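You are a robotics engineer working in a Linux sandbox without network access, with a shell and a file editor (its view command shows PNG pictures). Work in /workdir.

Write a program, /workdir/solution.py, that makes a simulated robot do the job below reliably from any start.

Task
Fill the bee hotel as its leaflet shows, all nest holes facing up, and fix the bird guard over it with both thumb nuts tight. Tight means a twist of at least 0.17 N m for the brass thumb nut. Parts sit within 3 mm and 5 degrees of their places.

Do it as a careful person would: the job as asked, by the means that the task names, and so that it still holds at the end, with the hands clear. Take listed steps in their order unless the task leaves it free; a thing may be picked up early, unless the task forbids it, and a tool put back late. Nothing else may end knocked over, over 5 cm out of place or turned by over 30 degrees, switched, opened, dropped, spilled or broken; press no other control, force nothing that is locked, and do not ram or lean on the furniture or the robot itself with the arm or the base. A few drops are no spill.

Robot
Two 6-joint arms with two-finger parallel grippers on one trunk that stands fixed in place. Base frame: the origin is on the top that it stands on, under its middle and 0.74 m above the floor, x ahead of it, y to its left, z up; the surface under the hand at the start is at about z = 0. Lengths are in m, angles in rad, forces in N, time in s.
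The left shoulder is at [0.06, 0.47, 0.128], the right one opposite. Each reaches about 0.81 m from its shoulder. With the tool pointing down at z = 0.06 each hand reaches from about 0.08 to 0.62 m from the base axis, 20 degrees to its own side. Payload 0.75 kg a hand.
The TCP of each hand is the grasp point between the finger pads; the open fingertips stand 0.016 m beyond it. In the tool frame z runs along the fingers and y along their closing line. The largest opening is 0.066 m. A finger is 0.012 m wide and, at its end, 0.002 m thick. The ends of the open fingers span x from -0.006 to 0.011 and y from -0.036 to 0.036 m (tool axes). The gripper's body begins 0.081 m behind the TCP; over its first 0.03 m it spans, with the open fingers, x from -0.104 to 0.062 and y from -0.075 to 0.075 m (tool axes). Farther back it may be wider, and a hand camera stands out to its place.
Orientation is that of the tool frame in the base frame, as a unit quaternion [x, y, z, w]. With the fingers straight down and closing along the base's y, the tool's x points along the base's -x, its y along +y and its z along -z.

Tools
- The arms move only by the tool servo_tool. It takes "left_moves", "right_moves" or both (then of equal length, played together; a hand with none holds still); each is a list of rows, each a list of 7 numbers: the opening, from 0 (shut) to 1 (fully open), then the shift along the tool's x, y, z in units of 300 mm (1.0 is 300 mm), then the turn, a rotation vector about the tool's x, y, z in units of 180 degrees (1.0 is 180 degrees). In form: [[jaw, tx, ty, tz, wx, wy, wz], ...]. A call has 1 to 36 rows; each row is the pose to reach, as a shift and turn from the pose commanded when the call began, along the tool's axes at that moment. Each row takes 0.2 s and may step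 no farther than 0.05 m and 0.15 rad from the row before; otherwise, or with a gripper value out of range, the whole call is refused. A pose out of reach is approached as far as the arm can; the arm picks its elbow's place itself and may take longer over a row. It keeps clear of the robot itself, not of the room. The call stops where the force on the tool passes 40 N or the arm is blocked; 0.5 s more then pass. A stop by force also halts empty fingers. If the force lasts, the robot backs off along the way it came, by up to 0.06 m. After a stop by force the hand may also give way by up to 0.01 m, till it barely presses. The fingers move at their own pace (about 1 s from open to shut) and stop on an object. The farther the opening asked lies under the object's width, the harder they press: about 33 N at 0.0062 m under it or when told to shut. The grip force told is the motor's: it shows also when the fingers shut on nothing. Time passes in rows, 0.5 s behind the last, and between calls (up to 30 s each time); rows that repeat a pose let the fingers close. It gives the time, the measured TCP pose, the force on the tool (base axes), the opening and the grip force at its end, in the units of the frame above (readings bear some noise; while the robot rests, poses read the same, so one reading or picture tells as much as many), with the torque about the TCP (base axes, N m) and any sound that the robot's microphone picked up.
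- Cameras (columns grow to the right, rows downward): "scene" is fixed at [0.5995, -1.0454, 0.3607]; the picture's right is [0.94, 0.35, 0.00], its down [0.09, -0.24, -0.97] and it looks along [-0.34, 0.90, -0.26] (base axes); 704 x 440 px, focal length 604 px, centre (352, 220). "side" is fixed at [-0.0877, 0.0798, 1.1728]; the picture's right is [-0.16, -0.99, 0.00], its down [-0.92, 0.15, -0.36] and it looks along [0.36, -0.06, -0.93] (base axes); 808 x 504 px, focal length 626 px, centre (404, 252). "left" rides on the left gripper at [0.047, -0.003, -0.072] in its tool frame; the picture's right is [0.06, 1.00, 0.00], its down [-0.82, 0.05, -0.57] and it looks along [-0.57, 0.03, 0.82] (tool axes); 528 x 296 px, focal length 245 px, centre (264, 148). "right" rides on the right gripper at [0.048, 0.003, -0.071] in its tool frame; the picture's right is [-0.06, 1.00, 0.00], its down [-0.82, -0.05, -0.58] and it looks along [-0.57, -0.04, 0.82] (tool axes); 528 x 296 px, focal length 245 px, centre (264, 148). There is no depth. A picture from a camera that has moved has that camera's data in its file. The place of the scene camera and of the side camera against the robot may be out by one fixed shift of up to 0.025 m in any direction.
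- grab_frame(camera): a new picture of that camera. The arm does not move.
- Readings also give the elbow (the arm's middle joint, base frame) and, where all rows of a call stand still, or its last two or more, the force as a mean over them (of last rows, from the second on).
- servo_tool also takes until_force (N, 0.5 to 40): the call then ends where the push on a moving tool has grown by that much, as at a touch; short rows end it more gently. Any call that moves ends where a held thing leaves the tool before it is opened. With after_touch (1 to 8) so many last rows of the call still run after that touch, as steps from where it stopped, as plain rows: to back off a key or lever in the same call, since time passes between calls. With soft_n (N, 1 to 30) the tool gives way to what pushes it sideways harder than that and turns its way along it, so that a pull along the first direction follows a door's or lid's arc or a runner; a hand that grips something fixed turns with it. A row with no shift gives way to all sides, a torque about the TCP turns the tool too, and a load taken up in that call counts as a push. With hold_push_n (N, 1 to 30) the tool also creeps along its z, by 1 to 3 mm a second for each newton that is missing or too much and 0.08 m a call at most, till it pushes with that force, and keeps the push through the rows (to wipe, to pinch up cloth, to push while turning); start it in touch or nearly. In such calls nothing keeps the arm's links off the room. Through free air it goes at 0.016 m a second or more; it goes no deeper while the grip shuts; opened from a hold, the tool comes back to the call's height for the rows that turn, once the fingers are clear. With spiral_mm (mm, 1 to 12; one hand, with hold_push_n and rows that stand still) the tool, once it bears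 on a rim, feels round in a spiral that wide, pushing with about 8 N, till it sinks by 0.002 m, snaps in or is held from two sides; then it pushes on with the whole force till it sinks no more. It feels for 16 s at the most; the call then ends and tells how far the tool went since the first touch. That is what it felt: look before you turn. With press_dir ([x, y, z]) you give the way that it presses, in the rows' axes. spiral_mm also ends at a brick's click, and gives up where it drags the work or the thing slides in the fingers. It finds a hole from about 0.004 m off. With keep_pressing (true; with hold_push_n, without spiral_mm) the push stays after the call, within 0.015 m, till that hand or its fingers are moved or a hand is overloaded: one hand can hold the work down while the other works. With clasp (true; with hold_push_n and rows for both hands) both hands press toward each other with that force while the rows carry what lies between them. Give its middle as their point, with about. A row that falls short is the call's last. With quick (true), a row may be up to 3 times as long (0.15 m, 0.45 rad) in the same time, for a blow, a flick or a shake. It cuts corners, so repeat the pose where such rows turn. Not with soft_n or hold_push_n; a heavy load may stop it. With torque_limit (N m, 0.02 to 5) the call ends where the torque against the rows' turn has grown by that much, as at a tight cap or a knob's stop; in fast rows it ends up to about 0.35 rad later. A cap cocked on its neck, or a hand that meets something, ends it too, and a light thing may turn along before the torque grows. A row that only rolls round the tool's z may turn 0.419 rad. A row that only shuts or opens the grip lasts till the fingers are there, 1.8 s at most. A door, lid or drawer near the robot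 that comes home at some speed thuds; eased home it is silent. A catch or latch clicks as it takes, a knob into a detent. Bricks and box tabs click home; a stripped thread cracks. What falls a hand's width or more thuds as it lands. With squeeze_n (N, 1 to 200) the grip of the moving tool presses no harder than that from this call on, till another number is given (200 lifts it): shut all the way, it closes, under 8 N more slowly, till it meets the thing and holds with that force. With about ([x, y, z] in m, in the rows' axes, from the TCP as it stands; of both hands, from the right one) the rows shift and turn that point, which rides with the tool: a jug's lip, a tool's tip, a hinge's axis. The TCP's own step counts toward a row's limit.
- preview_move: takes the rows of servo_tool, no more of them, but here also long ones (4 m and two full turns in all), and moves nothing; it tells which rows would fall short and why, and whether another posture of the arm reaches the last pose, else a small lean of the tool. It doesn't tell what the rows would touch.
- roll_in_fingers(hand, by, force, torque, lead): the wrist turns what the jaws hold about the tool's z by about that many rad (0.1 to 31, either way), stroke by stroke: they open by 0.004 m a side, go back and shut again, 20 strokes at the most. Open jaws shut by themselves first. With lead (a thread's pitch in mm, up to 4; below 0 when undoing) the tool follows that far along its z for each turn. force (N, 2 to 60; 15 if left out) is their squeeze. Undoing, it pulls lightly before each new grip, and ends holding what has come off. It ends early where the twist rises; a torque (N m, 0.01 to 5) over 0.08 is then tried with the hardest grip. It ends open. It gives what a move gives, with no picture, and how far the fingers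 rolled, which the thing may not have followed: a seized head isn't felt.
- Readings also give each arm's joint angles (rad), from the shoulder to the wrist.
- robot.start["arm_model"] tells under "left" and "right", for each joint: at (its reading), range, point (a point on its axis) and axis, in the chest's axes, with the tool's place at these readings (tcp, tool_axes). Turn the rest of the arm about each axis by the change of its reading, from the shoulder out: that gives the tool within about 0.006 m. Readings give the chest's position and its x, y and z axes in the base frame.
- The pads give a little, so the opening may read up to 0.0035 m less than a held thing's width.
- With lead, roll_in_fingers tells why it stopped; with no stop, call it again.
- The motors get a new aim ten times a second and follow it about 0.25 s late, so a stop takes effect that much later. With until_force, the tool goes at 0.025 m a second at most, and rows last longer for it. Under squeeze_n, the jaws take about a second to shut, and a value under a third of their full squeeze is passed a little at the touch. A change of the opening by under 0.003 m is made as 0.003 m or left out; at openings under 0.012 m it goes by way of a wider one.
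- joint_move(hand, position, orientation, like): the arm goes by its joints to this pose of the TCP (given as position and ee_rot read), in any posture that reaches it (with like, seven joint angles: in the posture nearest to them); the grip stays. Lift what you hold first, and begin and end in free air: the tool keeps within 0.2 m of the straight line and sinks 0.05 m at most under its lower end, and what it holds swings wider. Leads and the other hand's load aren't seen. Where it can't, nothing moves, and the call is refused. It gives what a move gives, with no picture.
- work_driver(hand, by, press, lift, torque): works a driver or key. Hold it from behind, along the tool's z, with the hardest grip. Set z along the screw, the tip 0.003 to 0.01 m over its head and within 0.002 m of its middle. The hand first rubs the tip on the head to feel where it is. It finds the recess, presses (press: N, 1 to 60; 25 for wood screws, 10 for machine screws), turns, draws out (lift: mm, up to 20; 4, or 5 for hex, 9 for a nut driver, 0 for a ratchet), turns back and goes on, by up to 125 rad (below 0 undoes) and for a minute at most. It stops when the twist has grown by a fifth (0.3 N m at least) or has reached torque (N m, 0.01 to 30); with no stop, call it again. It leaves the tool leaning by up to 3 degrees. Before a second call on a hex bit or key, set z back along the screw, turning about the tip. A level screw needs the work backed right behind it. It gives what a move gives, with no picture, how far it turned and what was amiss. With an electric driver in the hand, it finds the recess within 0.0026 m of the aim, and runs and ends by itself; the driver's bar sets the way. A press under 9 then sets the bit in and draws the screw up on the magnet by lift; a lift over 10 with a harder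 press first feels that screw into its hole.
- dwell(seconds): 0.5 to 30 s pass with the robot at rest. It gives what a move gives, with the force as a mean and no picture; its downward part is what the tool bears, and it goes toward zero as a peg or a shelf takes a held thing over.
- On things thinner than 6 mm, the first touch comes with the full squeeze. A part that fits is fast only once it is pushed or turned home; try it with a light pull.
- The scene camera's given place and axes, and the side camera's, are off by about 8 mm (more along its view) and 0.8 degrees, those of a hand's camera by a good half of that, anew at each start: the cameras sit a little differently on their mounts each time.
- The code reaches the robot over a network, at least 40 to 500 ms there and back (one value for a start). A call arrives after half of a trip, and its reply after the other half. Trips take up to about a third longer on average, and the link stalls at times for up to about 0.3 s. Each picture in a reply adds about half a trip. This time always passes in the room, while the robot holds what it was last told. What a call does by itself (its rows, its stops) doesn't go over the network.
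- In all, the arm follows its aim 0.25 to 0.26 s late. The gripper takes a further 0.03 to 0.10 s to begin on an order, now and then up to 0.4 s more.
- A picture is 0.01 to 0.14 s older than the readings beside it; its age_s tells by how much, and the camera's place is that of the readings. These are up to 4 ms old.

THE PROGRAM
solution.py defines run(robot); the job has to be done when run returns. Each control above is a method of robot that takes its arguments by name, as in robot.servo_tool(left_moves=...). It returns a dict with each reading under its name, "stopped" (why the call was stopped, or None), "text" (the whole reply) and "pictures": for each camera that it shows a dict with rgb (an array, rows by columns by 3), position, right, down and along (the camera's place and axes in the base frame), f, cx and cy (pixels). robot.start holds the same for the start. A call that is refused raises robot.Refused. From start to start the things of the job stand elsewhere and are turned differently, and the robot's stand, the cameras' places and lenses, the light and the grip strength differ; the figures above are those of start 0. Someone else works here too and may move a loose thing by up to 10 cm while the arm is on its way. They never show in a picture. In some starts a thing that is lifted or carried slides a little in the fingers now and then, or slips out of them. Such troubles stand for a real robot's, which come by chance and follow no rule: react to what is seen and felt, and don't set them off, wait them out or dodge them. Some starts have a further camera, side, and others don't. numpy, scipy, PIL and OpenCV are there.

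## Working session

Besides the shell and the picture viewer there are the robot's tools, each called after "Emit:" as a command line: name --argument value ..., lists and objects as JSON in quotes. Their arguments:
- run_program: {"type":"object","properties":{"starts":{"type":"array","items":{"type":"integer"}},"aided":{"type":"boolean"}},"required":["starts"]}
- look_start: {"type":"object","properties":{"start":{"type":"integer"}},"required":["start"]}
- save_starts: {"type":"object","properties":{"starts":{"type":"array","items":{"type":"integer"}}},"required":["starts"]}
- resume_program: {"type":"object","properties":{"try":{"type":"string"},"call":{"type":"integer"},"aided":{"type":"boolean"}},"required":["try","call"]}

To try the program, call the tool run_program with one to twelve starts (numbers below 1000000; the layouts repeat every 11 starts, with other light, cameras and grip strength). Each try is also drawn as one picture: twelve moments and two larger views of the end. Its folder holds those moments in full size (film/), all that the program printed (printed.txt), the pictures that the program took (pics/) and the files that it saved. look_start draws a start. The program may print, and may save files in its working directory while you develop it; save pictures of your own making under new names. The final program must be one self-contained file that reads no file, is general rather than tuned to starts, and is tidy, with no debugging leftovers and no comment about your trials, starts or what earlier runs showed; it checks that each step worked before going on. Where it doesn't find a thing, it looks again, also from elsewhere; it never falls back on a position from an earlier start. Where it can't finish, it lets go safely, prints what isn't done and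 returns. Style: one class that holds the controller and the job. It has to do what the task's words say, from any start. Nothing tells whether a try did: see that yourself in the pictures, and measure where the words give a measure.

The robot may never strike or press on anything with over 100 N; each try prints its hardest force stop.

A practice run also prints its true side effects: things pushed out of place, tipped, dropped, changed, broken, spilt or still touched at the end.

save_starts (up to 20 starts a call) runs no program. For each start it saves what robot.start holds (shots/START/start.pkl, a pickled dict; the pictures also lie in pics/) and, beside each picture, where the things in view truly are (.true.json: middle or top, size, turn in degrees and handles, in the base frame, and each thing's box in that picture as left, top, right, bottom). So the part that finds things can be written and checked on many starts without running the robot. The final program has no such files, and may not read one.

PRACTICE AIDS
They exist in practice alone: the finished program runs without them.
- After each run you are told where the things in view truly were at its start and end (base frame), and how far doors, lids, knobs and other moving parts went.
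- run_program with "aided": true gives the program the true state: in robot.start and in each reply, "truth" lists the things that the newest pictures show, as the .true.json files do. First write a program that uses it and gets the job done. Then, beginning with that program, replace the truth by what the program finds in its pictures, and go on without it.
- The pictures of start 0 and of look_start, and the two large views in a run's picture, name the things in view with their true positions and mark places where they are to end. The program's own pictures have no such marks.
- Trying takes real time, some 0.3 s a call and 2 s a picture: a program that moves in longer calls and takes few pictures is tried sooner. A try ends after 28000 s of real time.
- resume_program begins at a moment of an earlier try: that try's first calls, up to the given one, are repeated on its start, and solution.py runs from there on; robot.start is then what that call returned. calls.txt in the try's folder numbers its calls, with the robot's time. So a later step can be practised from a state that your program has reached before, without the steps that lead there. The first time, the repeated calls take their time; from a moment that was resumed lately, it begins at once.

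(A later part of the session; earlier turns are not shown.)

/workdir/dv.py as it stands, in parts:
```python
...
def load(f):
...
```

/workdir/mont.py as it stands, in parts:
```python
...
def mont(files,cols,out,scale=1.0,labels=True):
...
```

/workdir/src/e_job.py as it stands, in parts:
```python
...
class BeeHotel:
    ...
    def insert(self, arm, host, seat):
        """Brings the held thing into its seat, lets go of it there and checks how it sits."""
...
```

Emit:
run_program --starts '[31,32,33,34,35,38]'

```text
start 31: the program ran to its end; ended at 1996 s after 955 calls; force stops 0; side effects: none; picture: runs/025_start31/film.png
truly, at the start (base frame, m): bee hotel case middle [0.333, 0.063, 0.069], turned -176.0 degrees; long divider middle [0.123, 0.238, 0.03], turned -112.0 degrees; short divider middle [0.413, -0.156, 0.03], turned -116.0 degrees; short divider middle [0.324, -0.39, 0.03], turned -92.0 degrees; drilled oak block middle [0.267, -0.388, 0.04], turned 88.0 degrees; tube holder middle [0.385, -0.33, 0.038], turned 87.0 degrees; drilled birch log middle [0.532, -0.248, 0.04], turned -161.0 degrees; bamboo bundle middle [0.523, -0.35, 0.04], turned 77.0 degrees; drilled blue block middle [0.683, -0.249, 0.04], turned -98.0 degrees; reed bundle middle [0.223, -0.437, 0.04], turned -175.0 degrees; card nest tube middle [0.256, -0.156, 0.047], turned -85.0 degrees; card nest tube middle [0.259, -0.198, 0.047], turned -85.0 degrees; card nest tube middle [0.263, -0.24, 0.047], turned -85.0 degrees; card nest tube middle [0.266, -0.281, 0.047], turned -85.0 degrees; lacewing loft middle [0.33, 0.32, 0.042], turned -88.0 degrees; bird guard middle [0.45, 0.358, 0.01], turned -95.0 degrees
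truly, at the end (base frame, m): bee hotel case middle [0.327, 0.071, 0.069], turned -175.0 degrees; long divider middle [0.324, 0.109, 0.042], turned -175.0 degrees; short divider middle [0.356, 0.112, 0.042], turned -85.0 degrees; short divider middle [0.291, 0.107, 0.042], turned -85.0 degrees; drilled oak block middle [0.384, 0.147, 0.052], turned -175.0 degrees; tube holder middle [0.322, 0.141, 0.05], turned -175.0 degrees; drilled birch log middle [0.258, 0.135, 0.052], turned -116.0 degrees; bamboo bundle middle [0.39, 0.082, 0.052], turned 123.0 degrees; drilled blue block middle [0.327, 0.077, 0.052], turned 5.0 degrees; reed bundle middle [0.263, 0.073, 0.052], turned 3.0 degrees; card nest tube middle [0.334, 0.155, 0.07], turned -48.0 degrees; card nest tube middle [0.309, 0.152, 0.07], turned -19.0 degrees; card nest tube middle [0.336, 0.129, 0.07], turned -91.0 degrees; card nest tube middle [0.31, 0.127, 0.07], turned -94.0 degrees; lacewing loft middle [0.333, 0.002, 0.054], turned -175.0 degrees; bird guard middle [0.323, 0.109, 0.126], turned -175.0 degrees

start 32: the program ran to its end; ended at 1927 s after 1186 calls; force stops 0; side effects: none; picture: runs/025_start32/film.png
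truly, at the start (base frame, m): bee hotel case middle [0.352, -0.012, 0.069], turned 95.0 degrees; long divider middle [0.153, 0.232, 0.03], turned -105.0 degrees; short divider middle [0.323, -0.235, 0.03], turned -90.0 degrees; short divider middle [0.321, -0.398, 0.03], turned -96.0 degrees; drilled oak block middle [0.568, -0.272, 0.04], turned -19.0 degrees; tube holder middle [0.254, -0.541, 0.038], turned 125.0 degrees; drilled birch log middle [0.147, -0.168, 0.04], turned 91.0 degrees; bamboo bundle middle [0.21, -0.414, 0.04], turned 144.0 degrees; drilled blue block middle [0.128, -0.087, 0.04], turned -171.0 degrees; reed bundle middle [0.387, -0.398, 0.04], turned -138.0 degrees; card nest tube middle [0.234, -0.217, 0.047], turned -78.0 degrees; card nest tube middle [0.243, -0.259, 0.047], turned -78.0 degrees; card nest tube middle [0.252, -0.3, 0.047], turned -78.0 degrees; card nest tube middle [0.261, -0.341, 0.047], turned -78.0 degrees; lacewing loft middle [0.33, 0.32, 0.042], turned -93.0 degrees; bird guard middle [0.446, 0.269, 0.01], turned -89.0 degrees
truly, at the end (base frame, m): bee hotel case middle [0.346, -0.01, 0.069], turned 93.0 degrees; long divider middle [0.385, -0.008, 0.042], turned -87.0 degrees; short divider middle [0.387, -0.039, 0.042], turned 3.0 degrees; short divider middle [0.383, 0.024, 0.042], turned -177.0 degrees; drilled oak block middle [0.421, -0.069, 0.052], turned 3.0 degrees; tube holder middle [0.418, -0.006, 0.05], turned 93.0 degrees; drilled birch log middle [0.412, 0.058, 0.052], turned -146.0 degrees; bamboo bundle middle [0.358, -0.073, 0.052], turned -87.0 degrees; drilled blue block middle [0.354, -0.009, 0.052], turned 93.0 degrees; reed bundle middle [0.35, 0.054, 0.052], turned -86.0 degrees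; card nest tube middle [0.406, -0.019, 0.07], turned -10.0 degrees; card nest tube middle [0.431, -0.018, 0.07], turned -55.0 degrees; card nest tube middle [0.404, 0.006, 0.07], turned -129.0 degrees; card nest tube middle [0.43, 0.007, 0.07], turned -121.0 degrees; lacewing loft middle [0.278, -0.015, 0.054], turned 93.0 degrees; bird guard middle [0.385, -0.008, 0.126], turned -87.0 degrees
Setback with the birch log in the case: the birch log doesn't go in.

start 33: the program ran to its end; ended at 1754 s after 935 calls; force stops 0; side effects: none; picture: runs/025_start33/film.png
truly, at the start (base frame, m): bee hotel case middle [0.344, -0.012, 0.069], turned -88.0 degrees; long divider middle [0.172, 0.292, 0.03], turned -90.0 degrees; short divider middle [0.244, -0.251, 0.03], turned -69.0 degrees; short divider middle [0.259, -0.422, 0.03], turned -76.0 degrees; drilled oak block middle [0.459, -0.31, 0.04], turned -75.0 degrees; tube holder middle [0.387, -0.575, 0.038], turned 67.0 degrees; drilled birch log middle [0.518, 0.027, 0.04], turned 8.0 degrees; bamboo bundle middle [0.348, -0.486, 0.04], turned -88.0 degrees; drilled blue block middle [0.532, -0.137, 0.04], turned -26.0 degrees; reed bundle middle [0.337, -0.322, 0.04], turned -1.0 degrees; card nest tube middle [0.177, -0.111, 0.047], turned -103.0 degrees; card nest tube middle [0.168, -0.152, 0.047], turned -103.0 degrees; card nest tube middle [0.158, -0.192, 0.047], turned -103.0 degrees; card nest tube middle [0.148, -0.233, 0.047], turned -103.0 degrees; lacewing loft middle [0.317, 0.301, 0.042], turned -89.0 degrees; bird guard middle [0.46, 0.265, 0.01], turned -84.0 degrees
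truly, at the end (base frame, m): bee hotel case middle [0.342, -0.013, 0.069], turned -89.0 degrees; long divider middle [0.303, -0.014, 0.042], turned -89.0 degrees; short divider middle [0.304, -0.046, 0.042], turned 1.0 degrees; short divider middle [0.302, 0.018, 0.042], turned 1.0 degrees; drilled oak block middle [0.271, 0.049, 0.052], turned 1.0 degrees; tube holder middle [0.272, -0.015, 0.05], turned -179.0 degrees; drilled birch log middle [0.271, -0.079, 0.052], turned 31.0 degrees; bamboo bundle middle [0.334, 0.049, 0.052], turned -88.0 degrees; drilled blue block middle [0.336, -0.014, 0.052], turned 1.0 degrees; reed bundle middle [0.336, -0.076, 0.052], turned 34.0 degrees; card nest tube middle [0.285, -0.027, 0.07], turned -101.0 degrees; card nest tube middle [0.26, -0.028, 0.07], turned -99.0 degrees; card nest tube middle [0.259, -0.003, 0.07], turned -124.0 degrees; card nest tube middle [0.285, -0.003, 0.07], turned -88.0 degrees; lacewing loft middle [0.409, -0.013, 0.054], turned -89.0 degrees; bird guard middle [0.303, -0.015, 0.126], turned -89.0 degrees
Setback with the bamboo bundle in the case: the bamboo bundle is not where it was.

start 34: the program ran to its end; ended at 1789 s after 997 calls; force stops 0; side effects: none; picture: runs/025_start34/film.png
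truly, at the start (base frame, m): bee hotel case middle [0.249, 0.12, 0.069], turned 180.0 degrees; long divider middle [0.228, 0.367, 0.03], turned -81.0 degrees; short divider middle [0.36, -0.15, 0.03], turned -92.0 degrees; short divider middle [0.271, -0.306, 0.03], turned -127.0 degrees; drilled oak block middle [0.628, -0.198, 0.04], turned -6.0 degrees; tube holder middle [0.463, -0.416, 0.038], turned 155.0 degrees; drilled birch log middle [0.466, 0.05, 0.04], turned -83.0 degrees; bamboo bundle middle [0.534, -0.194, 0.04], turned -74.0 degrees; drilled blue block middle [0.435, -0.077, 0.04], turned 27.0 degrees; reed bundle middle [0.467, -0.295, 0.04], turned 62.0 degrees; card nest tube middle [0.265, -0.035, 0.047], turned -93.0 degrees; card nest tube middle [0.263, -0.077, 0.047], turned -93.0 degrees; card nest tube middle [0.261, -0.119, 0.047], turned -93.0 degrees; card nest tube middle [0.258, -0.161, 0.047], turned -93.0 degrees; lacewing loft middle [0.327, 0.407, 0.042], turned -92.0 degrees; bird guard middle [0.447, 0.38, 0.01], turned -85.0 degrees
truly, at the end (base frame, m): bee hotel case middle [0.245, 0.129, 0.069], turned 180.0 degrees; long divider middle [0.246, 0.167, 0.042], turned 180.0 degrees; short divider middle [0.214, 0.168, 0.042], turned -90.0 degrees; short divider middle [0.278, 0.168, 0.042], turned -90.0 degrees; drilled oak block middle [0.31, 0.199, 0.052], turned 90.0 degrees; tube holder middle [0.247, 0.198, 0.05], turned -90.0 degrees; drilled birch log middle [0.182, 0.2, 0.052], turned -122.0 degrees; bamboo bundle middle [0.309, 0.135, 0.052], turned -61.0 degrees; drilled blue block middle [0.245, 0.136, 0.052], turned 0.0 degrees; reed bundle middle [0.182, 0.137, 0.052], turned 119.0 degrees; card nest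 tube middle [0.26, 0.21, 0.07], turned -79.0 degrees; card nest tube middle [0.235, 0.211, 0.07], turned -57.0 degrees; card nest tube middle [0.234, 0.186, 0.07], turned 38.0 degrees; card nest tube middle [0.26, 0.186, 0.07], turned -104.0 degrees; lacewing loft middle [0.244, 0.061, 0.054], turned 180.0 degrees; bird guard middle [0.246, 0.168, 0.126], turned 180.0 degrees
Setback with the tube holder in the case: the tube holder is not where it was.

start 35: the program ran to its end; ended at 2110 s after 1017 calls; force stops 0; side effects: none; picture: runs/025_start35/film.png
truly, at the start (base frame, m): bee hotel case middle [0.362, 0.125, 0.069], turned -91.0 degrees; long divider middle [0.218, 0.368, 0.03], turned -90.0 degrees; short divider middle [0.403, -0.117, 0.03], turned -88.0 degrees; short divider middle [0.369, -0.272, 0.03], turned -85.0 degrees; drilled oak block middle [0.572, -0.12, 0.04], turned 5.0 degrees; tube holder middle [0.455, -0.27, 0.038], turned -43.0 degrees; drilled birch log middle [0.442, -0.41, 0.04], turned 52.0 degrees; bamboo bundle middle [0.557, 0.099, 0.04], turned 19.0 degrees; drilled blue block middle [0.196, 0.006, 0.04], turned -109.0 degrees; reed bundle middle [0.546, -0.339, 0.04], turned 76.0 degrees; card nest tube middle [0.273, -0.112, 0.047], turned -98.0 degrees; card nest tube middle [0.267, -0.154, 0.047], turned -98.0 degrees; card nest tube middle [0.261, -0.195, 0.047], turned -98.0 degrees; card nest tube middle [0.255, -0.237, 0.047], turned -98.0 degrees; lacewing loft middle [0.109, 0.232, 0.042], turned 125.0 degrees; bird guard middle [0.368, 0.459, 0.01], turned 113.0 degrees
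truly, at the end (base frame, m): bee hotel case middle [0.358, 0.129, 0.069], turned -91.0 degrees; long divider middle [0.32, 0.13, 0.042], turned -91.0 degrees; short divider middle [0.32, 0.162, 0.042], turned -1.0 degrees; short divider middle [0.319, 0.097, 0.042], turned -1.0 degrees; drilled oak block middle [0.288, 0.194, 0.052], turned 89.0 degrees; tube holder middle [0.288, 0.132, 0.05], turned -2.0 degrees; drilled birch log middle [0.286, 0.068, 0.052], turned 97.0 degrees; bamboo bundle middle [0.352, 0.194, 0.052], turned 90.0 degrees; drilled blue block middle [0.352, 0.13, 0.052], turned -91.0 degrees; reed bundle middle [0.35, 0.065, 0.052], turned 148.0 degrees; card nest tube middle [0.3, 0.119, 0.07], turned -97.0 degrees; card nest tube middle [0.3, 0.144, 0.07], turned -80.0 degrees; card nest tube middle [0.276, 0.145, 0.07], turned -80.0 degrees; card nest tube middle [0.275, 0.12, 0.07], turned -103.0 degrees; lacewing loft middle [0.426, 0.126, 0.054], turned -91.0 degrees; bird guard middle [0.319, 0.129, 0.126], turned 89.0 degrees
Setback with the nut tight on its stud: the nut is not where it was.

start 38: the program ran to its end; ended at 1752 s after 854 calls; force stops 0; side effects: none; picture: runs/025_start38/film.png
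truly, at the start (base frame, m): bee hotel case middle [0.266, 0.047, 0.069], turned 6.0 degrees; long divider middle [0.25, 0.341, 0.03], turned -85.0 degrees; short divider middle [0.407, -0.165, 0.03], turned -122.0 degrees; short divider middle [0.341, -0.319, 0.03], turned -72.0 degrees; drilled oak block middle [0.233, -0.368, 0.04], turned -5.0 degrees; tube holder middle [0.495, -0.132, 0.038], turned 28.0 degrees; drilled birch log middle [0.674, -0.132, 0.04], turned -141.0 degrees; bamboo bundle middle [0.456, 0.103, 0.04], turned 85.0 degrees; drilled blue block middle [0.39, -0.456, 0.04], turned 180.0 degrees; reed bundle middle [0.525, -0.317, 0.04], turned -10.0 degrees; card nest tube middle [0.271, -0.166, 0.047], turned -92.0 degrees; card nest tube middle [0.27, -0.208, 0.047], turned -92.0 degrees; card nest tube middle [0.269, -0.25, 0.047], turned -92.0 degrees; card nest tube middle [0.268, -0.292, 0.047], turned -92.0 degrees; lacewing loft middle [0.325, 0.296, 0.042], turned -95.0 degrees; bird guard middle [0.445, 0.309, 0.01], turned -91.0 degrees
truly, at the end (base frame, m): bee hotel case middle [0.263, 0.048, 0.069], turned 8.0 degrees; long divider middle [0.268, 0.009, 0.042], turned -172.0 degrees; short divider middle [0.236, 0.005, 0.042], turned -82.0 degrees; short divider middle [0.3, 0.014, 0.042], turned -82.0 degrees; drilled oak block middle [0.208, -0.03, 0.052], turned 8.0 degrees; tube holder middle [0.273, -0.023, 0.05], turned 98.0 degrees; drilled birch log middle [0.337, -0.012, 0.052], turned -55.0 degrees; bamboo bundle middle [0.199, 0.032, 0.052], turned 66.0 degrees; drilled blue block middle [0.264, 0.041, 0.052], turned -82.0 degrees; reed bundle middle [0.328, 0.05, 0.052], turned 6.0 degrees; card nest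 tube middle [0.287, -0.034, 0.07], turned -86.0 degrees; card nest tube middle [0.283, -0.008, 0.07], turned -80.0 degrees; card nest tube middle [0.258, -0.012, 0.07], turned 7.0 degrees; card nest tube middle [0.262, -0.037, 0.07], turned -116.0 degrees; lacewing loft middle [0.253, 0.114, 0.054], turned 8.0 degrees; bird guard middle [0.267, 0.008, 0.126], turned -172.0 degrees
```

Emit:
run_program --starts '[39,40,41,47,48,49]'

```text
start 39: the program ran to its end; ended at 1965 s after 1049 calls; force stops 0; side effects: none; picture: runs/026_start39/film.png
truly, at the start (base frame, m): bee hotel case middle [0.357, 0.043, 0.069], turned -176.0 degrees; long divider middle [0.213, 0.278, 0.03], turned -68.0 degrees; short divider middle [0.383, -0.198, 0.03], turned -81.0 degrees; short divider middle [0.294, -0.409, 0.03], turned -85.0 degrees; drilled oak block middle [0.475, -0.214, 0.04], turned -27.0 degrees; tube holder middle [0.598, -0.103, 0.038], turned 18.0 degrees; drilled birch log middle [0.567, -0.015, 0.04], turned 17.0 degrees; bamboo bundle middle [0.125, -0.168, 0.04], turned 62.0 degrees; drilled blue block middle [0.652, -0.26, 0.04], turned 35.0 degrees; reed bundle middle [0.386, -0.473, 0.04], turned -25.0 degrees; card nest tube middle [0.247, -0.159, 0.047], turned -96.0 degrees; card nest tube middle [0.242, -0.201, 0.047], turned -96.0 degrees; card nest tube middle [0.238, -0.243, 0.047], turned -96.0 degrees; card nest tube middle [0.234, -0.285, 0.047], turned -96.0 degrees; lacewing loft middle [0.343, 0.309, 0.042], turned -87.0 degrees; bird guard middle [0.462, 0.313, 0.01], turned 88.0 degrees
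truly, at the end (base frame, m): bee hotel case middle [0.357, 0.052, 0.069], turned -177.0 degrees; long divider middle [0.355, 0.091, 0.042], turned 3.0 degrees; short divider middle [0.387, 0.093, 0.042], turned -87.0 degrees; short divider middle [0.323, 0.089, 0.042], turned -87.0 degrees; drilled oak block middle [0.417, 0.127, 0.052], turned 94.0 degrees; tube holder middle [0.354, 0.124, 0.05], turned 94.0 degrees; drilled birch log middle [0.29, 0.12, 0.052], turned 3.0 degrees; bamboo bundle middle [0.42, 0.064, 0.052], turned 123.0 degrees; drilled blue block middle [0.356, 0.06, 0.052], turned 93.0 degrees; reed bundle middle [0.293, 0.054, 0.052], turned 64.0 degrees; card nest tube middle [0.367, 0.112, 0.07], turned -72.0 degrees; card nest tube middle [0.366, 0.137, 0.07], turned -72.0 degrees; card nest tube middle [0.341, 0.135, 0.07], turned -31.0 degrees; card nest tube middle [0.342, 0.111, 0.07], turned -43.0 degrees; lacewing loft middle [0.361, -0.017, 0.054], turned -177.0 degrees; bird guard middle [0.355, 0.092, 0.126], turned 3.0 degrees

start 40: the program ran to its end; ended at 2376 s after 1426 calls; force stops 0; side effects: none; picture: runs/026_start40/film.png
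truly, at the start (base frame, m): bee hotel case middle [0.363, 0.065, 0.069], turned -84.0 degrees; long divider middle [0.257, 0.37, 0.03], turned -89.0 degrees; short divider middle [0.35, -0.219, 0.03], turned -89.0 degrees; short divider middle [0.319, -0.36, 0.03], turned -90.0 degrees; drilled oak block middle [0.627, -0.299, 0.04], turned -108.0 degrees; tube holder middle [0.405, -0.224, 0.038], turned -165.0 degrees; drilled birch log middle [0.405, -0.128, 0.04], turned 16.0 degrees; bamboo bundle middle [0.107, -0.069, 0.04], turned 139.0 degrees; drilled blue block middle [0.606, -0.143, 0.04], turned -70.0 degrees; reed bundle middle [0.537, -0.344, 0.04], turned 164.0 degrees; card nest tube middle [0.23, -0.161, 0.047], turned -70.0 degrees; card nest tube middle [0.244, -0.201, 0.047], turned -70.0 degrees; card nest tube middle [0.258, -0.24, 0.047], turned -70.0 degrees; card nest tube middle [0.273, -0.28, 0.047], turned -70.0 degrees; lacewing loft middle [0.147, 0.128, 0.042], turned -82.0 degrees; bird guard middle [0.377, 0.359, 0.01], turned 98.0 degrees
truly, at the end (base frame, m): bee hotel case middle [0.358, 0.067, 0.069], turned -85.0 degrees; long divider middle [0.319, 0.063, 0.042], turned -85.0 degrees; short divider middle [0.321, 0.031, 0.042], turned 5.0 degrees; short divider middle [0.316, 0.095, 0.042], turned -176.0 degrees; drilled oak block middle [0.282, 0.123, 0.052], turned 4.0 degrees; tube holder middle [0.286, 0.06, 0.05], turned -175.0 degrees; drilled birch log middle [0.292, -0.004, 0.052], turned 35.0 degrees; bamboo bundle middle [0.345, 0.129, 0.052], turned 155.0 degrees; drilled blue block middle [0.351, 0.065, 0.052], turned 5.0 degrees; reed bundle middle [0.356, 0.002, 0.052], turned -143.0 degrees; card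 nest tube middle [0.275, 0.046, 0.07], turned -77.0 degrees; card nest tube middle [0.273, 0.072, 0.07], turned 33.0 degrees; card nest tube middle [0.3, 0.048, 0.07], turned -51.0 degrees; card nest tube middle [0.297, 0.073, 0.07], turned -45.0 degrees; lacewing loft middle [0.425, 0.072, 0.054], turned -85.0 degrees; bird guard middle [0.319, 0.063, 0.126], turned 95.0 degrees
Setback with the tube in the holder: the tube has swung too far in the fingers.
Setback with the nut tight on its stud: the nut slipped out of the fingers.

start 41: the program ran to its end; ended at 2120 s after 1222 calls; force stops 0; side effects: none; picture: runs/026_start41/film.png
truly, at the start (base frame, m): bee hotel case middle [0.36, 0.009, 0.069], turned -90.0 degrees; long divider middle [0.187, 0.16, 0.03], turned -94.0 degrees; short divider middle [0.306, -0.215, 0.03], turned -92.0 degrees; short divider middle [0.341, -0.397, 0.03], turned -114.0 degrees; drilled oak block middle [0.626, -0.176, 0.04], turned -152.0 degrees; tube holder middle [0.679, -0.307, 0.038], turned 43.0 degrees; drilled birch log middle [0.095, -0.135, 0.04], turned 0.0 degrees; bamboo bundle middle [0.462, -0.328, 0.04], turned 74.0 degrees; drilled blue block middle [0.53, -0.14, 0.04], turned 167.0 degrees; reed bundle middle [0.539, -0.351, 0.04], turned 89.0 degrees; card nest tube middle [0.249, -0.195, 0.047], turned -85.0 degrees; card nest tube middle [0.252, -0.237, 0.047], turned -85.0 degrees; card nest tube middle [0.256, -0.279, 0.047], turned -85.0 degrees; card nest tube middle [0.26, -0.321, 0.047], turned -85.0 degrees; lacewing loft middle [0.097, 0.165, 0.042], turned 93.0 degrees; bird guard middle [0.402, 0.317, 0.01], turned 116.0 degrees
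truly, at the end (base frame, m): bee hotel case middle [0.354, 0.008, 0.069], turned -91.0 degrees; long divider middle [0.316, 0.009, 0.042], turned -91.0 degrees; short divider middle [0.316, -0.023, 0.042], turned -1.0 degrees; short divider middle [0.316, 0.041, 0.042], turned -1.0 degrees; drilled oak block middle [0.285, 0.073, 0.052], turned -91.0 degrees; tube holder middle [0.285, 0.01, 0.05], turned 89.0 degrees; drilled birch log middle [0.284, -0.054, 0.052], turned -32.0 degrees; bamboo bundle middle [0.349, 0.072, 0.052], turned 90.0 degrees; drilled blue block middle [0.348, 0.009, 0.052], turned 179.0 degrees; reed bundle middle [0.348, -0.057, 0.052], turned 149.0 degrees; card nest tube middle [0.296, -0.002, 0.07], turned -77.0 degrees; card nest tube middle [0.272, -0.002, 0.07], turned -103.0 degrees; card nest tube middle [0.297, 0.023, 0.07], turned -58.0 degrees; card nest tube middle [0.272, 0.023, 0.07], turned -53.0 degrees; lacewing loft middle [0.423, 0.007, 0.054], turned -91.0 degrees; bird guard middle [0.315, 0.009, 0.126], turned 89.0 degrees
Setback with the reed bundle in the case: the reed bundle slipped out of the fingers.
Setback with the reed bundle in the case: the reed bundle slipped out of the fingers.
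Setback with the birch log in the case: the birch log is not where it was.
Setback with the tube in the holder: the tube doesn't go in.

start 47: the program ran to its end; ended at 1926 s after 1124 calls; force stops 0; side effects: none; picture: runs/026_start47/film.png
truly, at the start (base frame, m): bee hotel case middle [0.359, 0.109, 0.069], turned -91.0 degrees; long divider middle [0.272, 0.354, 0.03], turned -111.0 degrees; short divider middle [0.372, -0.143, 0.03], turned -89.0 degrees; short divider middle [0.318, -0.294, 0.03], turned -89.0 degrees; drilled oak block middle [0.391, -0.446, 0.04], turned 92.0 degrees; tube holder middle [0.547, -0.378, 0.038], turned 178.0 degrees; drilled birch log middle [0.374, -0.339, 0.04], turned 11.0 degrees; bamboo bundle middle [0.455, -0.169, 0.04], turned 147.0 degrees; drilled blue block middle [0.573, -0.184, 0.04], turned -125.0 degrees; reed bundle middle [0.097, -0.253, 0.04], turned 124.0 degrees; card nest tube middle [0.27, -0.114, 0.047], turned -99.0 degrees; card nest tube middle [0.264, -0.156, 0.047], turned -99.0 degrees; card nest tube middle [0.257, -0.197, 0.047], turned -99.0 degrees; card nest tube middle [0.251, -0.239, 0.047], turned -99.0 degrees; lacewing loft middle [0.162, 0.194, 0.042], turned 98.0 degrees; bird guard middle [0.406, 0.408, 0.01], turned -98.0 degrees
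truly, at the end (base frame, m): bee hotel case middle [0.352, 0.112, 0.069], turned -91.0 degrees; long divider middle [0.314, 0.113, 0.042], turned -91.0 degrees; short divider middle [0.314, 0.145, 0.042], turned -1.0 degrees; short divider middle [0.313, 0.081, 0.042], turned -1.0 degrees; drilled oak block middle [0.283, 0.177, 0.052], turned 89.0 degrees; tube holder middle [0.283, 0.115, 0.05], turned -91.0 degrees; drilled birch log middle [0.279, 0.05, 0.052], turned 22.0 degrees; bamboo bundle middle [0.346, 0.176, 0.052], turned -151.0 degrees; drilled blue block middle [0.345, 0.112, 0.052], turned -91.0 degrees; reed bundle middle [0.345, 0.049, 0.052], turned 149.0 degrees; card nest tube middle [0.296, 0.127, 0.07], turned -97.0 degrees; card nest tube middle [0.27, 0.127, 0.07], turned -81.0 degrees; card nest tube middle [0.295, 0.102, 0.07], turned -81.0 degrees; card nest tube middle [0.269, 0.102, 0.07], turned -71.0 degrees; lacewing loft middle [0.42, 0.109, 0.054], turned -91.0 degrees; bird guard middle [0.314, 0.112, 0.126], turned -91.0 degrees
Setback with the bamboo bundle in the case: the bamboo bundle slipped out of the fingers.
Setback with the guard on the posts: the guard is not where it was.
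Setback with the nut tight on its stud: the nut slipped out of the fingers.

start 48: the program ran to its end; ended at 1976 s after 1144 calls; force stops 0; side effects: none; picture: runs/026_start48/film.png
truly, at the start (base frame, m): bee hotel case middle [0.351, 0.089, 0.069], turned -7.0 degrees; long divider middle [0.213, 0.382, 0.03], turned -74.0 degrees; short divider middle [0.366, -0.129, 0.03], turned -80.0 degrees; short divider middle [0.325, -0.197, 0.03], turned -90.0 degrees; drilled oak block middle [0.435, -0.145, 0.04], turned 36.0 degrees; tube holder middle [0.472, -0.447, 0.038], turned 8.0 degrees; drilled birch log middle [0.617, -0.204, 0.04], turned -22.0 degrees; bamboo bundle middle [0.145, -0.092, 0.04], turned -132.0 degrees; drilled blue block middle [0.619, 0.06, 0.04], turned -21.0 degrees; reed bundle middle [0.474, -0.295, 0.04], turned 114.0 degrees; card nest tube middle [0.236, -0.144, 0.047], turned -80.0 degrees; card nest tube middle [0.244, -0.185, 0.047], turned -80.0 degrees; card nest tube middle [0.251, -0.226, 0.047], turned -80.0 degrees; card nest tube middle [0.259, -0.268, 0.047], turned -80.0 degrees; lacewing loft middle [0.327, 0.34, 0.042], turned -85.0 degrees; bird guard middle [0.45, 0.385, 0.01], turned -90.0 degrees
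truly, at the end (base frame, m): bee hotel case middle [0.352, 0.096, 0.069], turned -6.0 degrees; long divider middle [0.348, 0.057, 0.042], turned 174.0 degrees; short divider middle [0.316, 0.061, 0.042], turned 84.0 degrees; short divider middle [0.381, 0.054, 0.042], turned 84.0 degrees; drilled oak block middle [0.281, 0.031, 0.052], turned 84.0 degrees; tube holder middle [0.346, 0.024, 0.05], turned 84.0 degrees; drilled birch log middle [0.409, 0.02, 0.052], turned -6.0 degrees; bamboo bundle middle [0.287, 0.094, 0.052], turned -127.0 degrees; drilled blue block middle [0.351, 0.089, 0.052], turned -96.0 degrees; reed bundle middle [0.414, 0.082, 0.052], turned 171.0 degrees; card nest tube middle [0.333, 0.013, 0.07], turned -87.0 degrees; card nest tube middle [0.335, 0.037, 0.07], turned -99.0 degrees; card nest tube middle [0.36, 0.035, 0.07], turned -63.0 degrees; card nest tube middle [0.358, 0.01, 0.07], turned -59.0 degrees; lacewing loft middle [0.359, 0.162, 0.054], turned -6.0 degrees; bird guard middle [0.349, 0.056, 0.126], turned 174.0 degrees

start 49: the program ran to its end; ended at 1613 s after 960 calls; force stops 0; side effects: none; picture: runs/026_start49/film.png
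truly, at the start (base frame, m): bee hotel case middle [0.266, 0.047, 0.069], turned 6.0 degrees; long divider middle [0.25, 0.341, 0.03], turned -85.0 degrees; short divider middle [0.407, -0.165, 0.03], turned -122.0 degrees; short divider middle [0.341, -0.319, 0.03], turned -72.0 degrees; drilled oak block middle [0.233, -0.368, 0.04], turned -5.0 degrees; tube holder middle [0.495, -0.132, 0.038], turned 28.0 degrees; drilled birch log middle [0.674, -0.132, 0.04], turned -141.0 degrees; bamboo bundle middle [0.456, 0.103, 0.04], turned 85.0 degrees; drilled blue block middle [0.39, -0.456, 0.04], turned 180.0 degrees; reed bundle middle [0.525, -0.317, 0.04], turned -10.0 degrees; card nest tube middle [0.271, -0.166, 0.047], turned -92.0 degrees; card nest tube middle [0.27, -0.208, 0.047], turned -92.0 degrees; card nest tube middle [0.269, -0.25, 0.047], turned -92.0 degrees; card nest tube middle [0.268, -0.292, 0.047], turned -92.0 degrees; lacewing loft middle [0.325, 0.296, 0.042], turned -95.0 degrees; bird guard middle [0.445, 0.309, 0.01], turned -91.0 degrees
truly, at the end (base frame, m): bee hotel case middle [0.264, 0.047, 0.069], turned 8.0 degrees; long divider middle [0.269, 0.008, 0.042], turned -172.0 degrees; short divider middle [0.237, 0.003, 0.042], turned -82.0 degrees; short divider middle [0.301, 0.013, 0.042], turned -82.0 degrees; drilled oak block middle [0.21, -0.033, 0.052], turned 9.0 degrees; tube holder middle [0.273, -0.024, 0.05], turned 99.0 degrees; drilled birch log middle [0.337, -0.014, 0.052], turned -52.0 degrees; bamboo bundle middle [0.201, 0.031, 0.052], turned 67.0 degrees; drilled blue block middle [0.265, 0.04, 0.052], turned -81.0 degrees; reed bundle middle [0.328, 0.049, 0.052], turned 7.0 degrees; card nest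 tube middle [0.259, -0.014, 0.07], turned -36.0 degrees; card nest tube middle [0.263, -0.038, 0.07], turned -92.0 degrees; card nest tube middle [0.284, -0.009, 0.07], turned -70.0 degrees; card nest tube middle [0.287, -0.034, 0.07], turned -69.0 degrees; lacewing loft middle [0.253, 0.113, 0.054], turned 8.0 degrees; bird guard middle [0.269, 0.007, 0.126], turned -172.0 degrees
```

```bash
cd /workdir && md5sum solution.py runs/025_start31/solution.py runs/026_start49/solution.py && grep -c "Not done" runs/02[56]_start*/printed.txt; cat > /tmp/chk.py <<'EOF'
import numpy as np
# true end places (mm): case x y yaw; long, short, short, oak, holder, birch, bamboo, blue, reed, 4 tubes, loft, guard
T={31:(327,71,-175,324,109,356,112,291,107,384,147,322,141,258,135,390,82,327,77,263,73,334,155,309,152,336,129,310,127,333,2,323,109),
32:(346,-10,93,385,-8,387,-39,383,24,421,-69,418,-6,412,58,358,-73,354,-9,350,54,406,-19,431,-18,404,6,430,7,278,-15,385,-8),
33:(342,-13,-89,303,-14,304,-46,302,18,271,49,272,-15,271,-79,334,49,336,-14,336,-76,285,-27,260,-28,259,-3,285,-3,409,-13,303,-15),
34:(245,129,180,246,167,214,168,278,168,310,199,247,198,182,200,309,135,245,136,182,137,260,210,235,211,234,186,260,186,244,61,246,168),
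35:(358,129,-91,320,130,320,162,319,97,288,194,288,132,286,68,352,194,352,130,350,65,300,119,300,144,276,145,275,120,426,126,319,129),
38:(263,48,8,268,9,236,5,300,14,208,-30,273,-23,337,-12,199,32,264,41,328,50,287,-34,283,-8,258,-12,262,-37,253,114,267,8),
39:(357,52,-177,355,91,387,93,323,89,417,127,354,124,290,120,420,64,356,60,293,54,367,112,366,137,341,135,342,111,361,-17,355,92),
40:(358,67,-85,319,63,321,31,316,95,282,123,286,60,292,-4,345,129,351,65,356,2,275,46,273,72,300,48,297,73,425,72,319,63),
41:(354,8,-91,316,9,316,-23,316,41,285,73,285,10,284,-54,349,72,348,9,348,-57,296,-2,272,-2,297,23,272,23,423,7,315,9),
47:(352,112,-91,314,113,314,145,313,81,283,177,283,115,279,50,346,176,345,112,345,49,296,127,270,127,295,102,269,102,420,109,314,112),
48:(352,96,-6,348,57,316,61,381,54,281,31,346,24,409,20,287,94,351,89,414,82,333,13,335,37,360,35,358,10,359,162,349,56),
49:(264,47,8,269,8,237,3,301,13,210,-33,273,-24,337,-14,201,31,265,40,328,49,259,-14,263,-38,284,-9,287,-34,253,113,269,7)}
W=[[(0,0)],[(-32,0),(32,0)],[(-32,0),(32,0)],[(-64,-32)],[(0,-32)],[(64,-32)],[(-64,32)],[(0,32)],[(64,32)]]+[[(a,-32+b) for a in(-12.5,12.5) for b in(-12.5,12.5)]]*4+[[(0,106)],[(0,0)]]
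for s,v in T.items():
    a=np.radians(v[2]); R=np.array([[np.cos(a),-np.sin(a)],[np.sin(a),np.cos(a)]])
    P=(np.reshape(v[3:],(-1,2))-v[:2])@R+[0,38.5]
    e=[min(np.linalg.norm(p-q) for q in w) for p,w in zip(P,W)]
    print(s,'worst %.1f mm'%max(e),np.round(e,1))
EOF
python /tmp/chk.py
python - <<'EOF'
import glob,mont,cv2
runs=[f'025_start{s}' for s in (31,32,33,34,35,38)]+[f'026_start{s}' for s in (39,40,41,47,48,49)]
A=[];B=[]
for r in runs:
    f=sorted(glob.glob(f'runs/{r}/pics/*.png'),key=lambda p:int(p.split('/')[-1].split('_')[0]))
    im=cv2.imread(f[-1]); cv2.putText(im,r[4:],(5,285),0,0.8,(255,255,255),2); A.append(im)
    g=sorted(glob.glob(f'runs/{r}/film/*.png'))[-1]; im=cv2.imread(g); cv2.putText(im,r[4:],(5,25),0,0.8,(255,255,255),2); B.append(im)
mont.mont(A,3,'v/endA.png',1.0,False); mont.mont(B,3,'v/endB.png',0.9,False); print(B[0].shape)
EOF
```

```text
409c77031cd7e39b3da3e5f52a26ed15  solution.py
409c77031cd7e39b3da3e5f52a26ed15  runs/025_start31/solution.py
409c77031cd7e39b3da3e5f52a26ed15  runs/026_start49/solution.py
runs/025_start31/printed.txt:0
runs/025_start32/printed.txt:0
runs/025_start33/printed.txt:0
runs/025_start34/printed.txt:0
runs/025_start35/printed.txt:0
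runs/025_start38/printed.txt:0
runs/026_start39/printed.txt:0
runs/026_start40/printed.txt:0
runs/026_start41/printed.txt:0
runs/026_start47/printed.txt:0
runs/026_start48/printed.txt:0
runs/026_start49/printed.txt:0
31 worst 1.8 mm [0.5 0.5 0.9 0.6 1.2 1.1 1.1 0.7 1.1 1.8 1.8 1.8 0.9 1.8 0.7]
32 worst 2.2 mm [0.6 1.3 0.2 1.7 1.6 1.1 2.2 1.6 0.9 1.5 1.5 0.9 1.8 1.6 0.6]
33 worst 1.9 mm [0.6 0.3 1.  1.  0.9 1.8 1.9 1.  1.3 0.9 1.3 1.1 1.9 1.3 1.4]
34 worst 3.2 mm [1.1 1.1 1.1 1.1 2.5 1.1 0.5 0.5 1.8 3.2 2.7 1.8 2.7 1.1 1.1]
35 worst 2.2 mm [0.6 0.3 0.7 0.7 1.8 1.8 1.1 1.  0.4 1.5 1.5 2.2 2.1 1.9 0.8]
38 worst 2.3 mm [0.9 0.8 0.3 1.6 1.2 1.2 1.7 0.6 0.9 1.5 0.5 1.1 1.1 1.  2.3]
39 worst 2.2 mm [0.6 0.9 0.2 1.3 1.7 1.1 2.2 1.6 1.2 1.5 1.7 1.1 1.8 1.7 1.6]
40 worst 2.5 mm [0.9 1.6 1.  1.6 2.  1.7 1.5 1.5 1.3 1.9 1.2 2.  2.5 0.9 0.9]
41 worst 2.0 mm [0.6 1.1 0.3 0.4 1.7 1.8 0.4 1.  2.  1.5 1.6 1.7 1.3 1.5 0.6]
47 worst 2.3 mm [0.6 0.3 0.3 0.4 2.3 1.6 0.6 0.5 1.1 2.3 1.3 1.9 1.1 1.9 0.8]
48 worst 3.1 mm [0.7 0.2 1.3 1.6 2.3 1.1 2.3 0.6 1.3 2.7 3.  2.6 3.1 1.1 2. ]
49 worst 2.0 mm [0.9 1.6 0.3 1.4 1.4 0.2 0.8 0.6 0.5 2.  1.1 0.5 1.1 1.8 1.9]
(400, 640, 3)
```

View /workdir/v/endA.png

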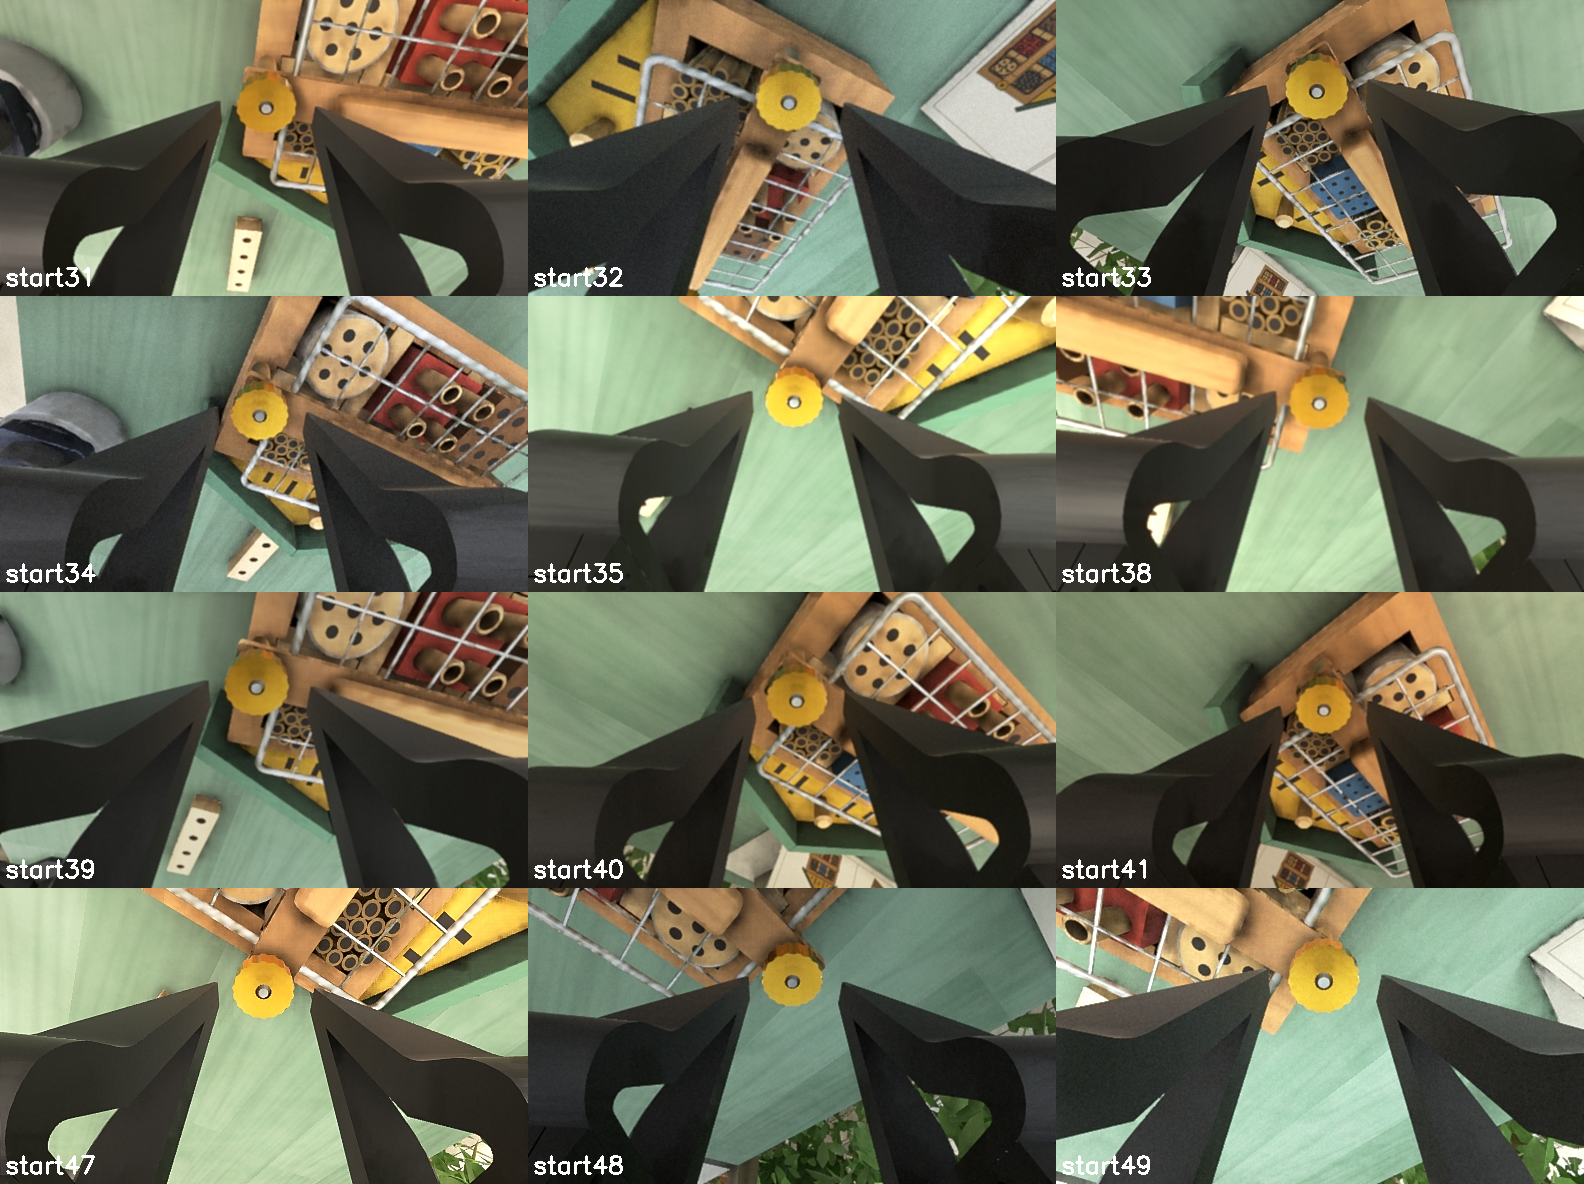

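View /workdir/v/endB.png

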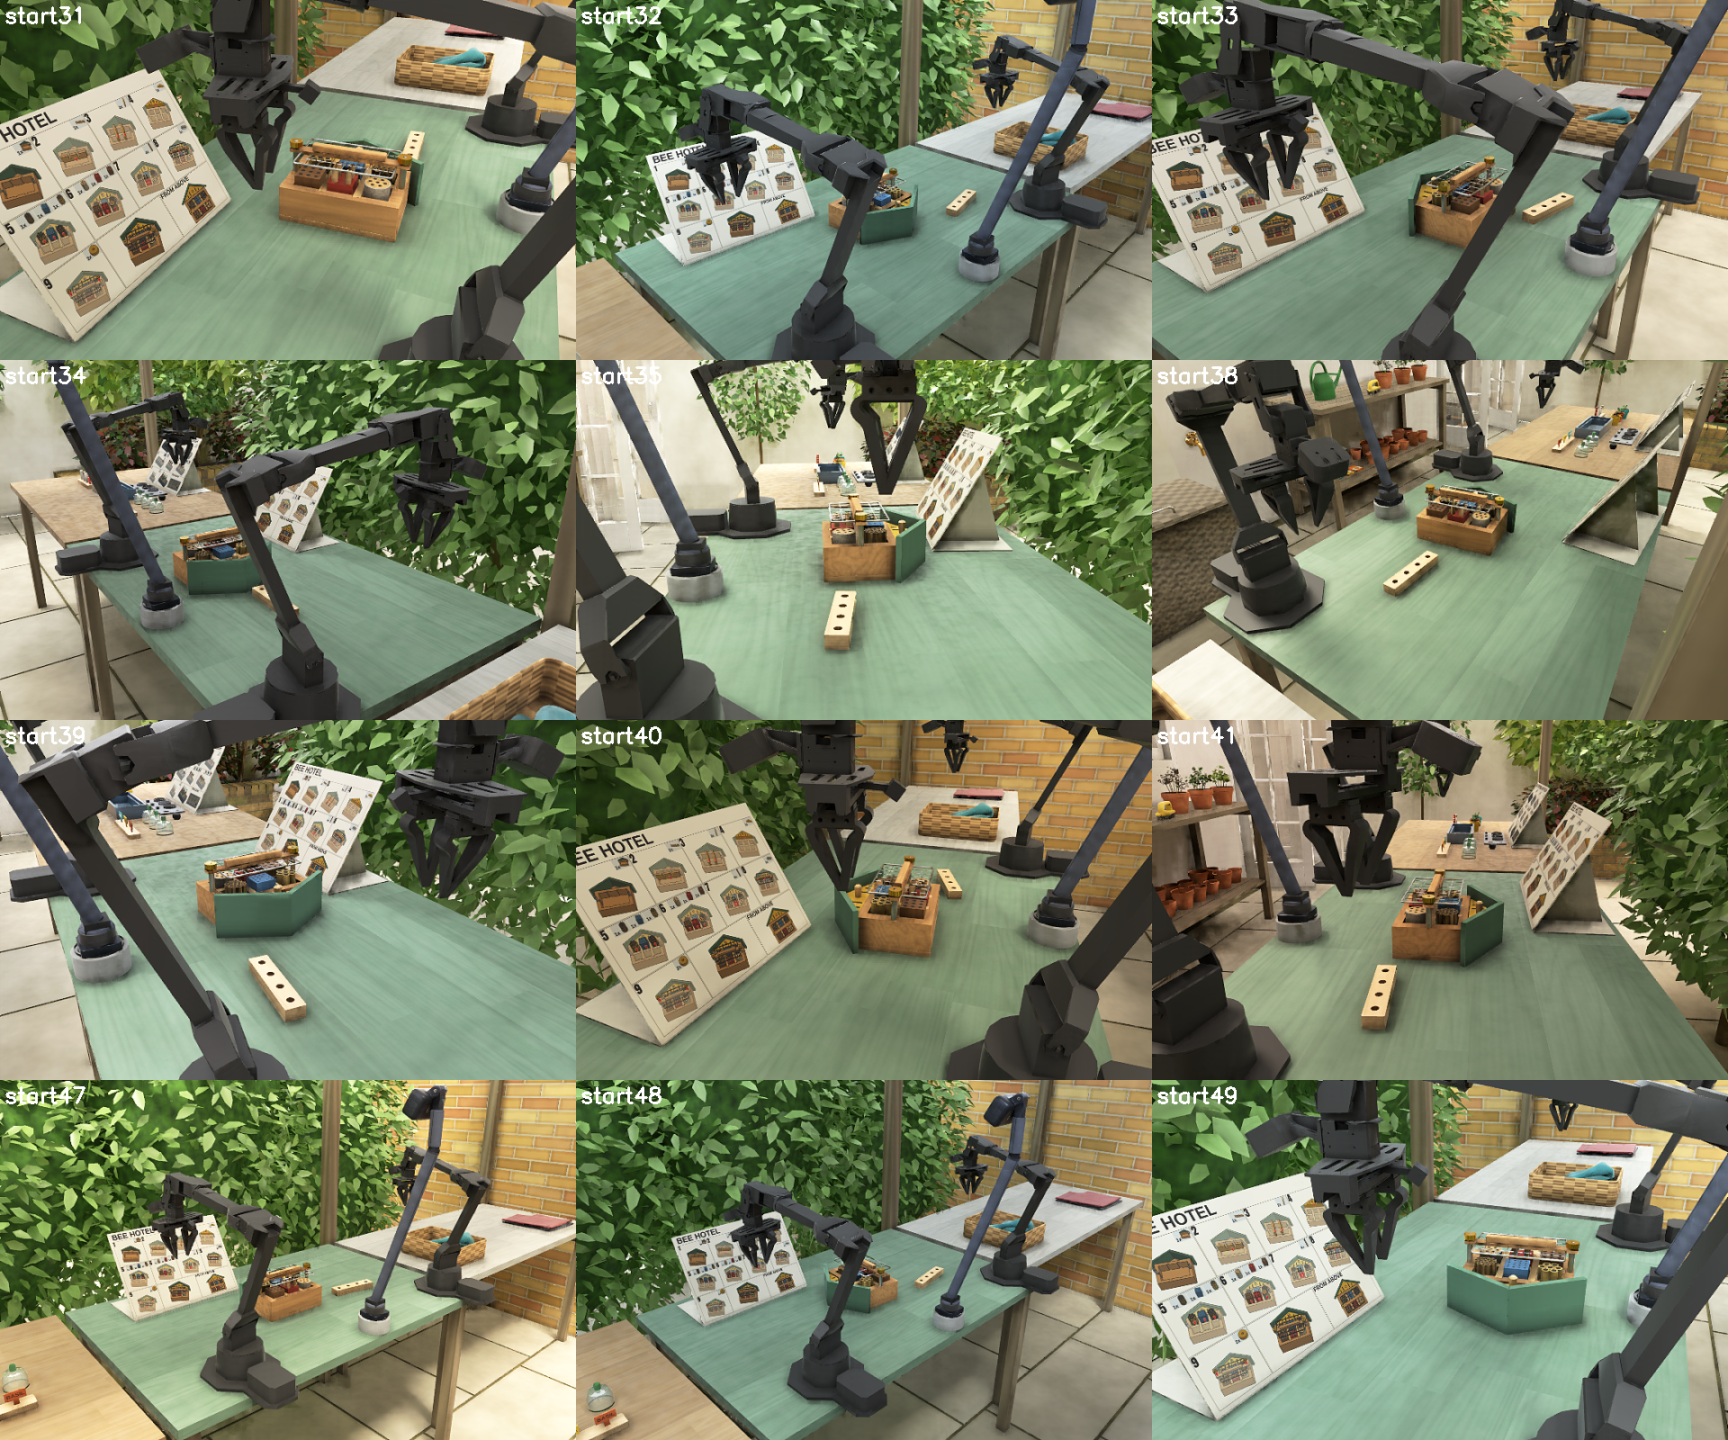

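```bash
cd /workdir && cat >> /tmp/chk.py <<'EOF'
print('tubes against their holder, holder against the long divider')
import glob,json,cv2,sys
sys.path.insert(0,'/workdir'); import mont
A=[]
for s,v in T.items():
    a=np.radians(v[2]); R=np.array([[np.cos(a),-np.sin(a)],[np.sin(a),np.cos(a)]]); Q=np.reshape(v[3:],(-1,2))
    t=(Q[9:13]-Q[4])@R
    print(s,np.linalg.norm(np.abs(t)-12.5,axis=1).max().round(1),np.linalg.norm((Q[4]-Q[0])@R-(0,-32)).round(1))
    stud=np.r_[Q[-1]-103*R[:,0],136]/1000
    fs=sorted(glob.glob(f'/workdir/runs/02[56]_start{s}/pics/*.json'),key=lambda p:int(p.split('/')[-1].split('_')[0]))
    def near(f):
        j=json.load(open(f)); return np.linalg.norm(np.array(j['position'])-stud)<0.14
    f=[f for f in fs if near(f)][-1]
    im=cv2.imread(f[:-4]+'png'); cv2.putText(im,'%d %s'%(s,f.split('/')[-1][:-5]),(5,285),0,0.7,(255,255,255),2); A.append(im)
mont.mont(A,3,'/workdir/v/endC.png',1.0,False)
EOF
python /tmp/chk.py | tail -13
```

```text
tubes against their holder, holder against the long divider
31 0.8 0.8
32 0.9 1.1
33 1.0 1.1
34 0.7 1.4
35 0.8 1.4
38 1.1 0.6
39 0.8 1.2
40 0.8 1.1
41 1.5 1.1
47 1.5 1.8
48 0.9 1.8
49 1.0 0.6
```

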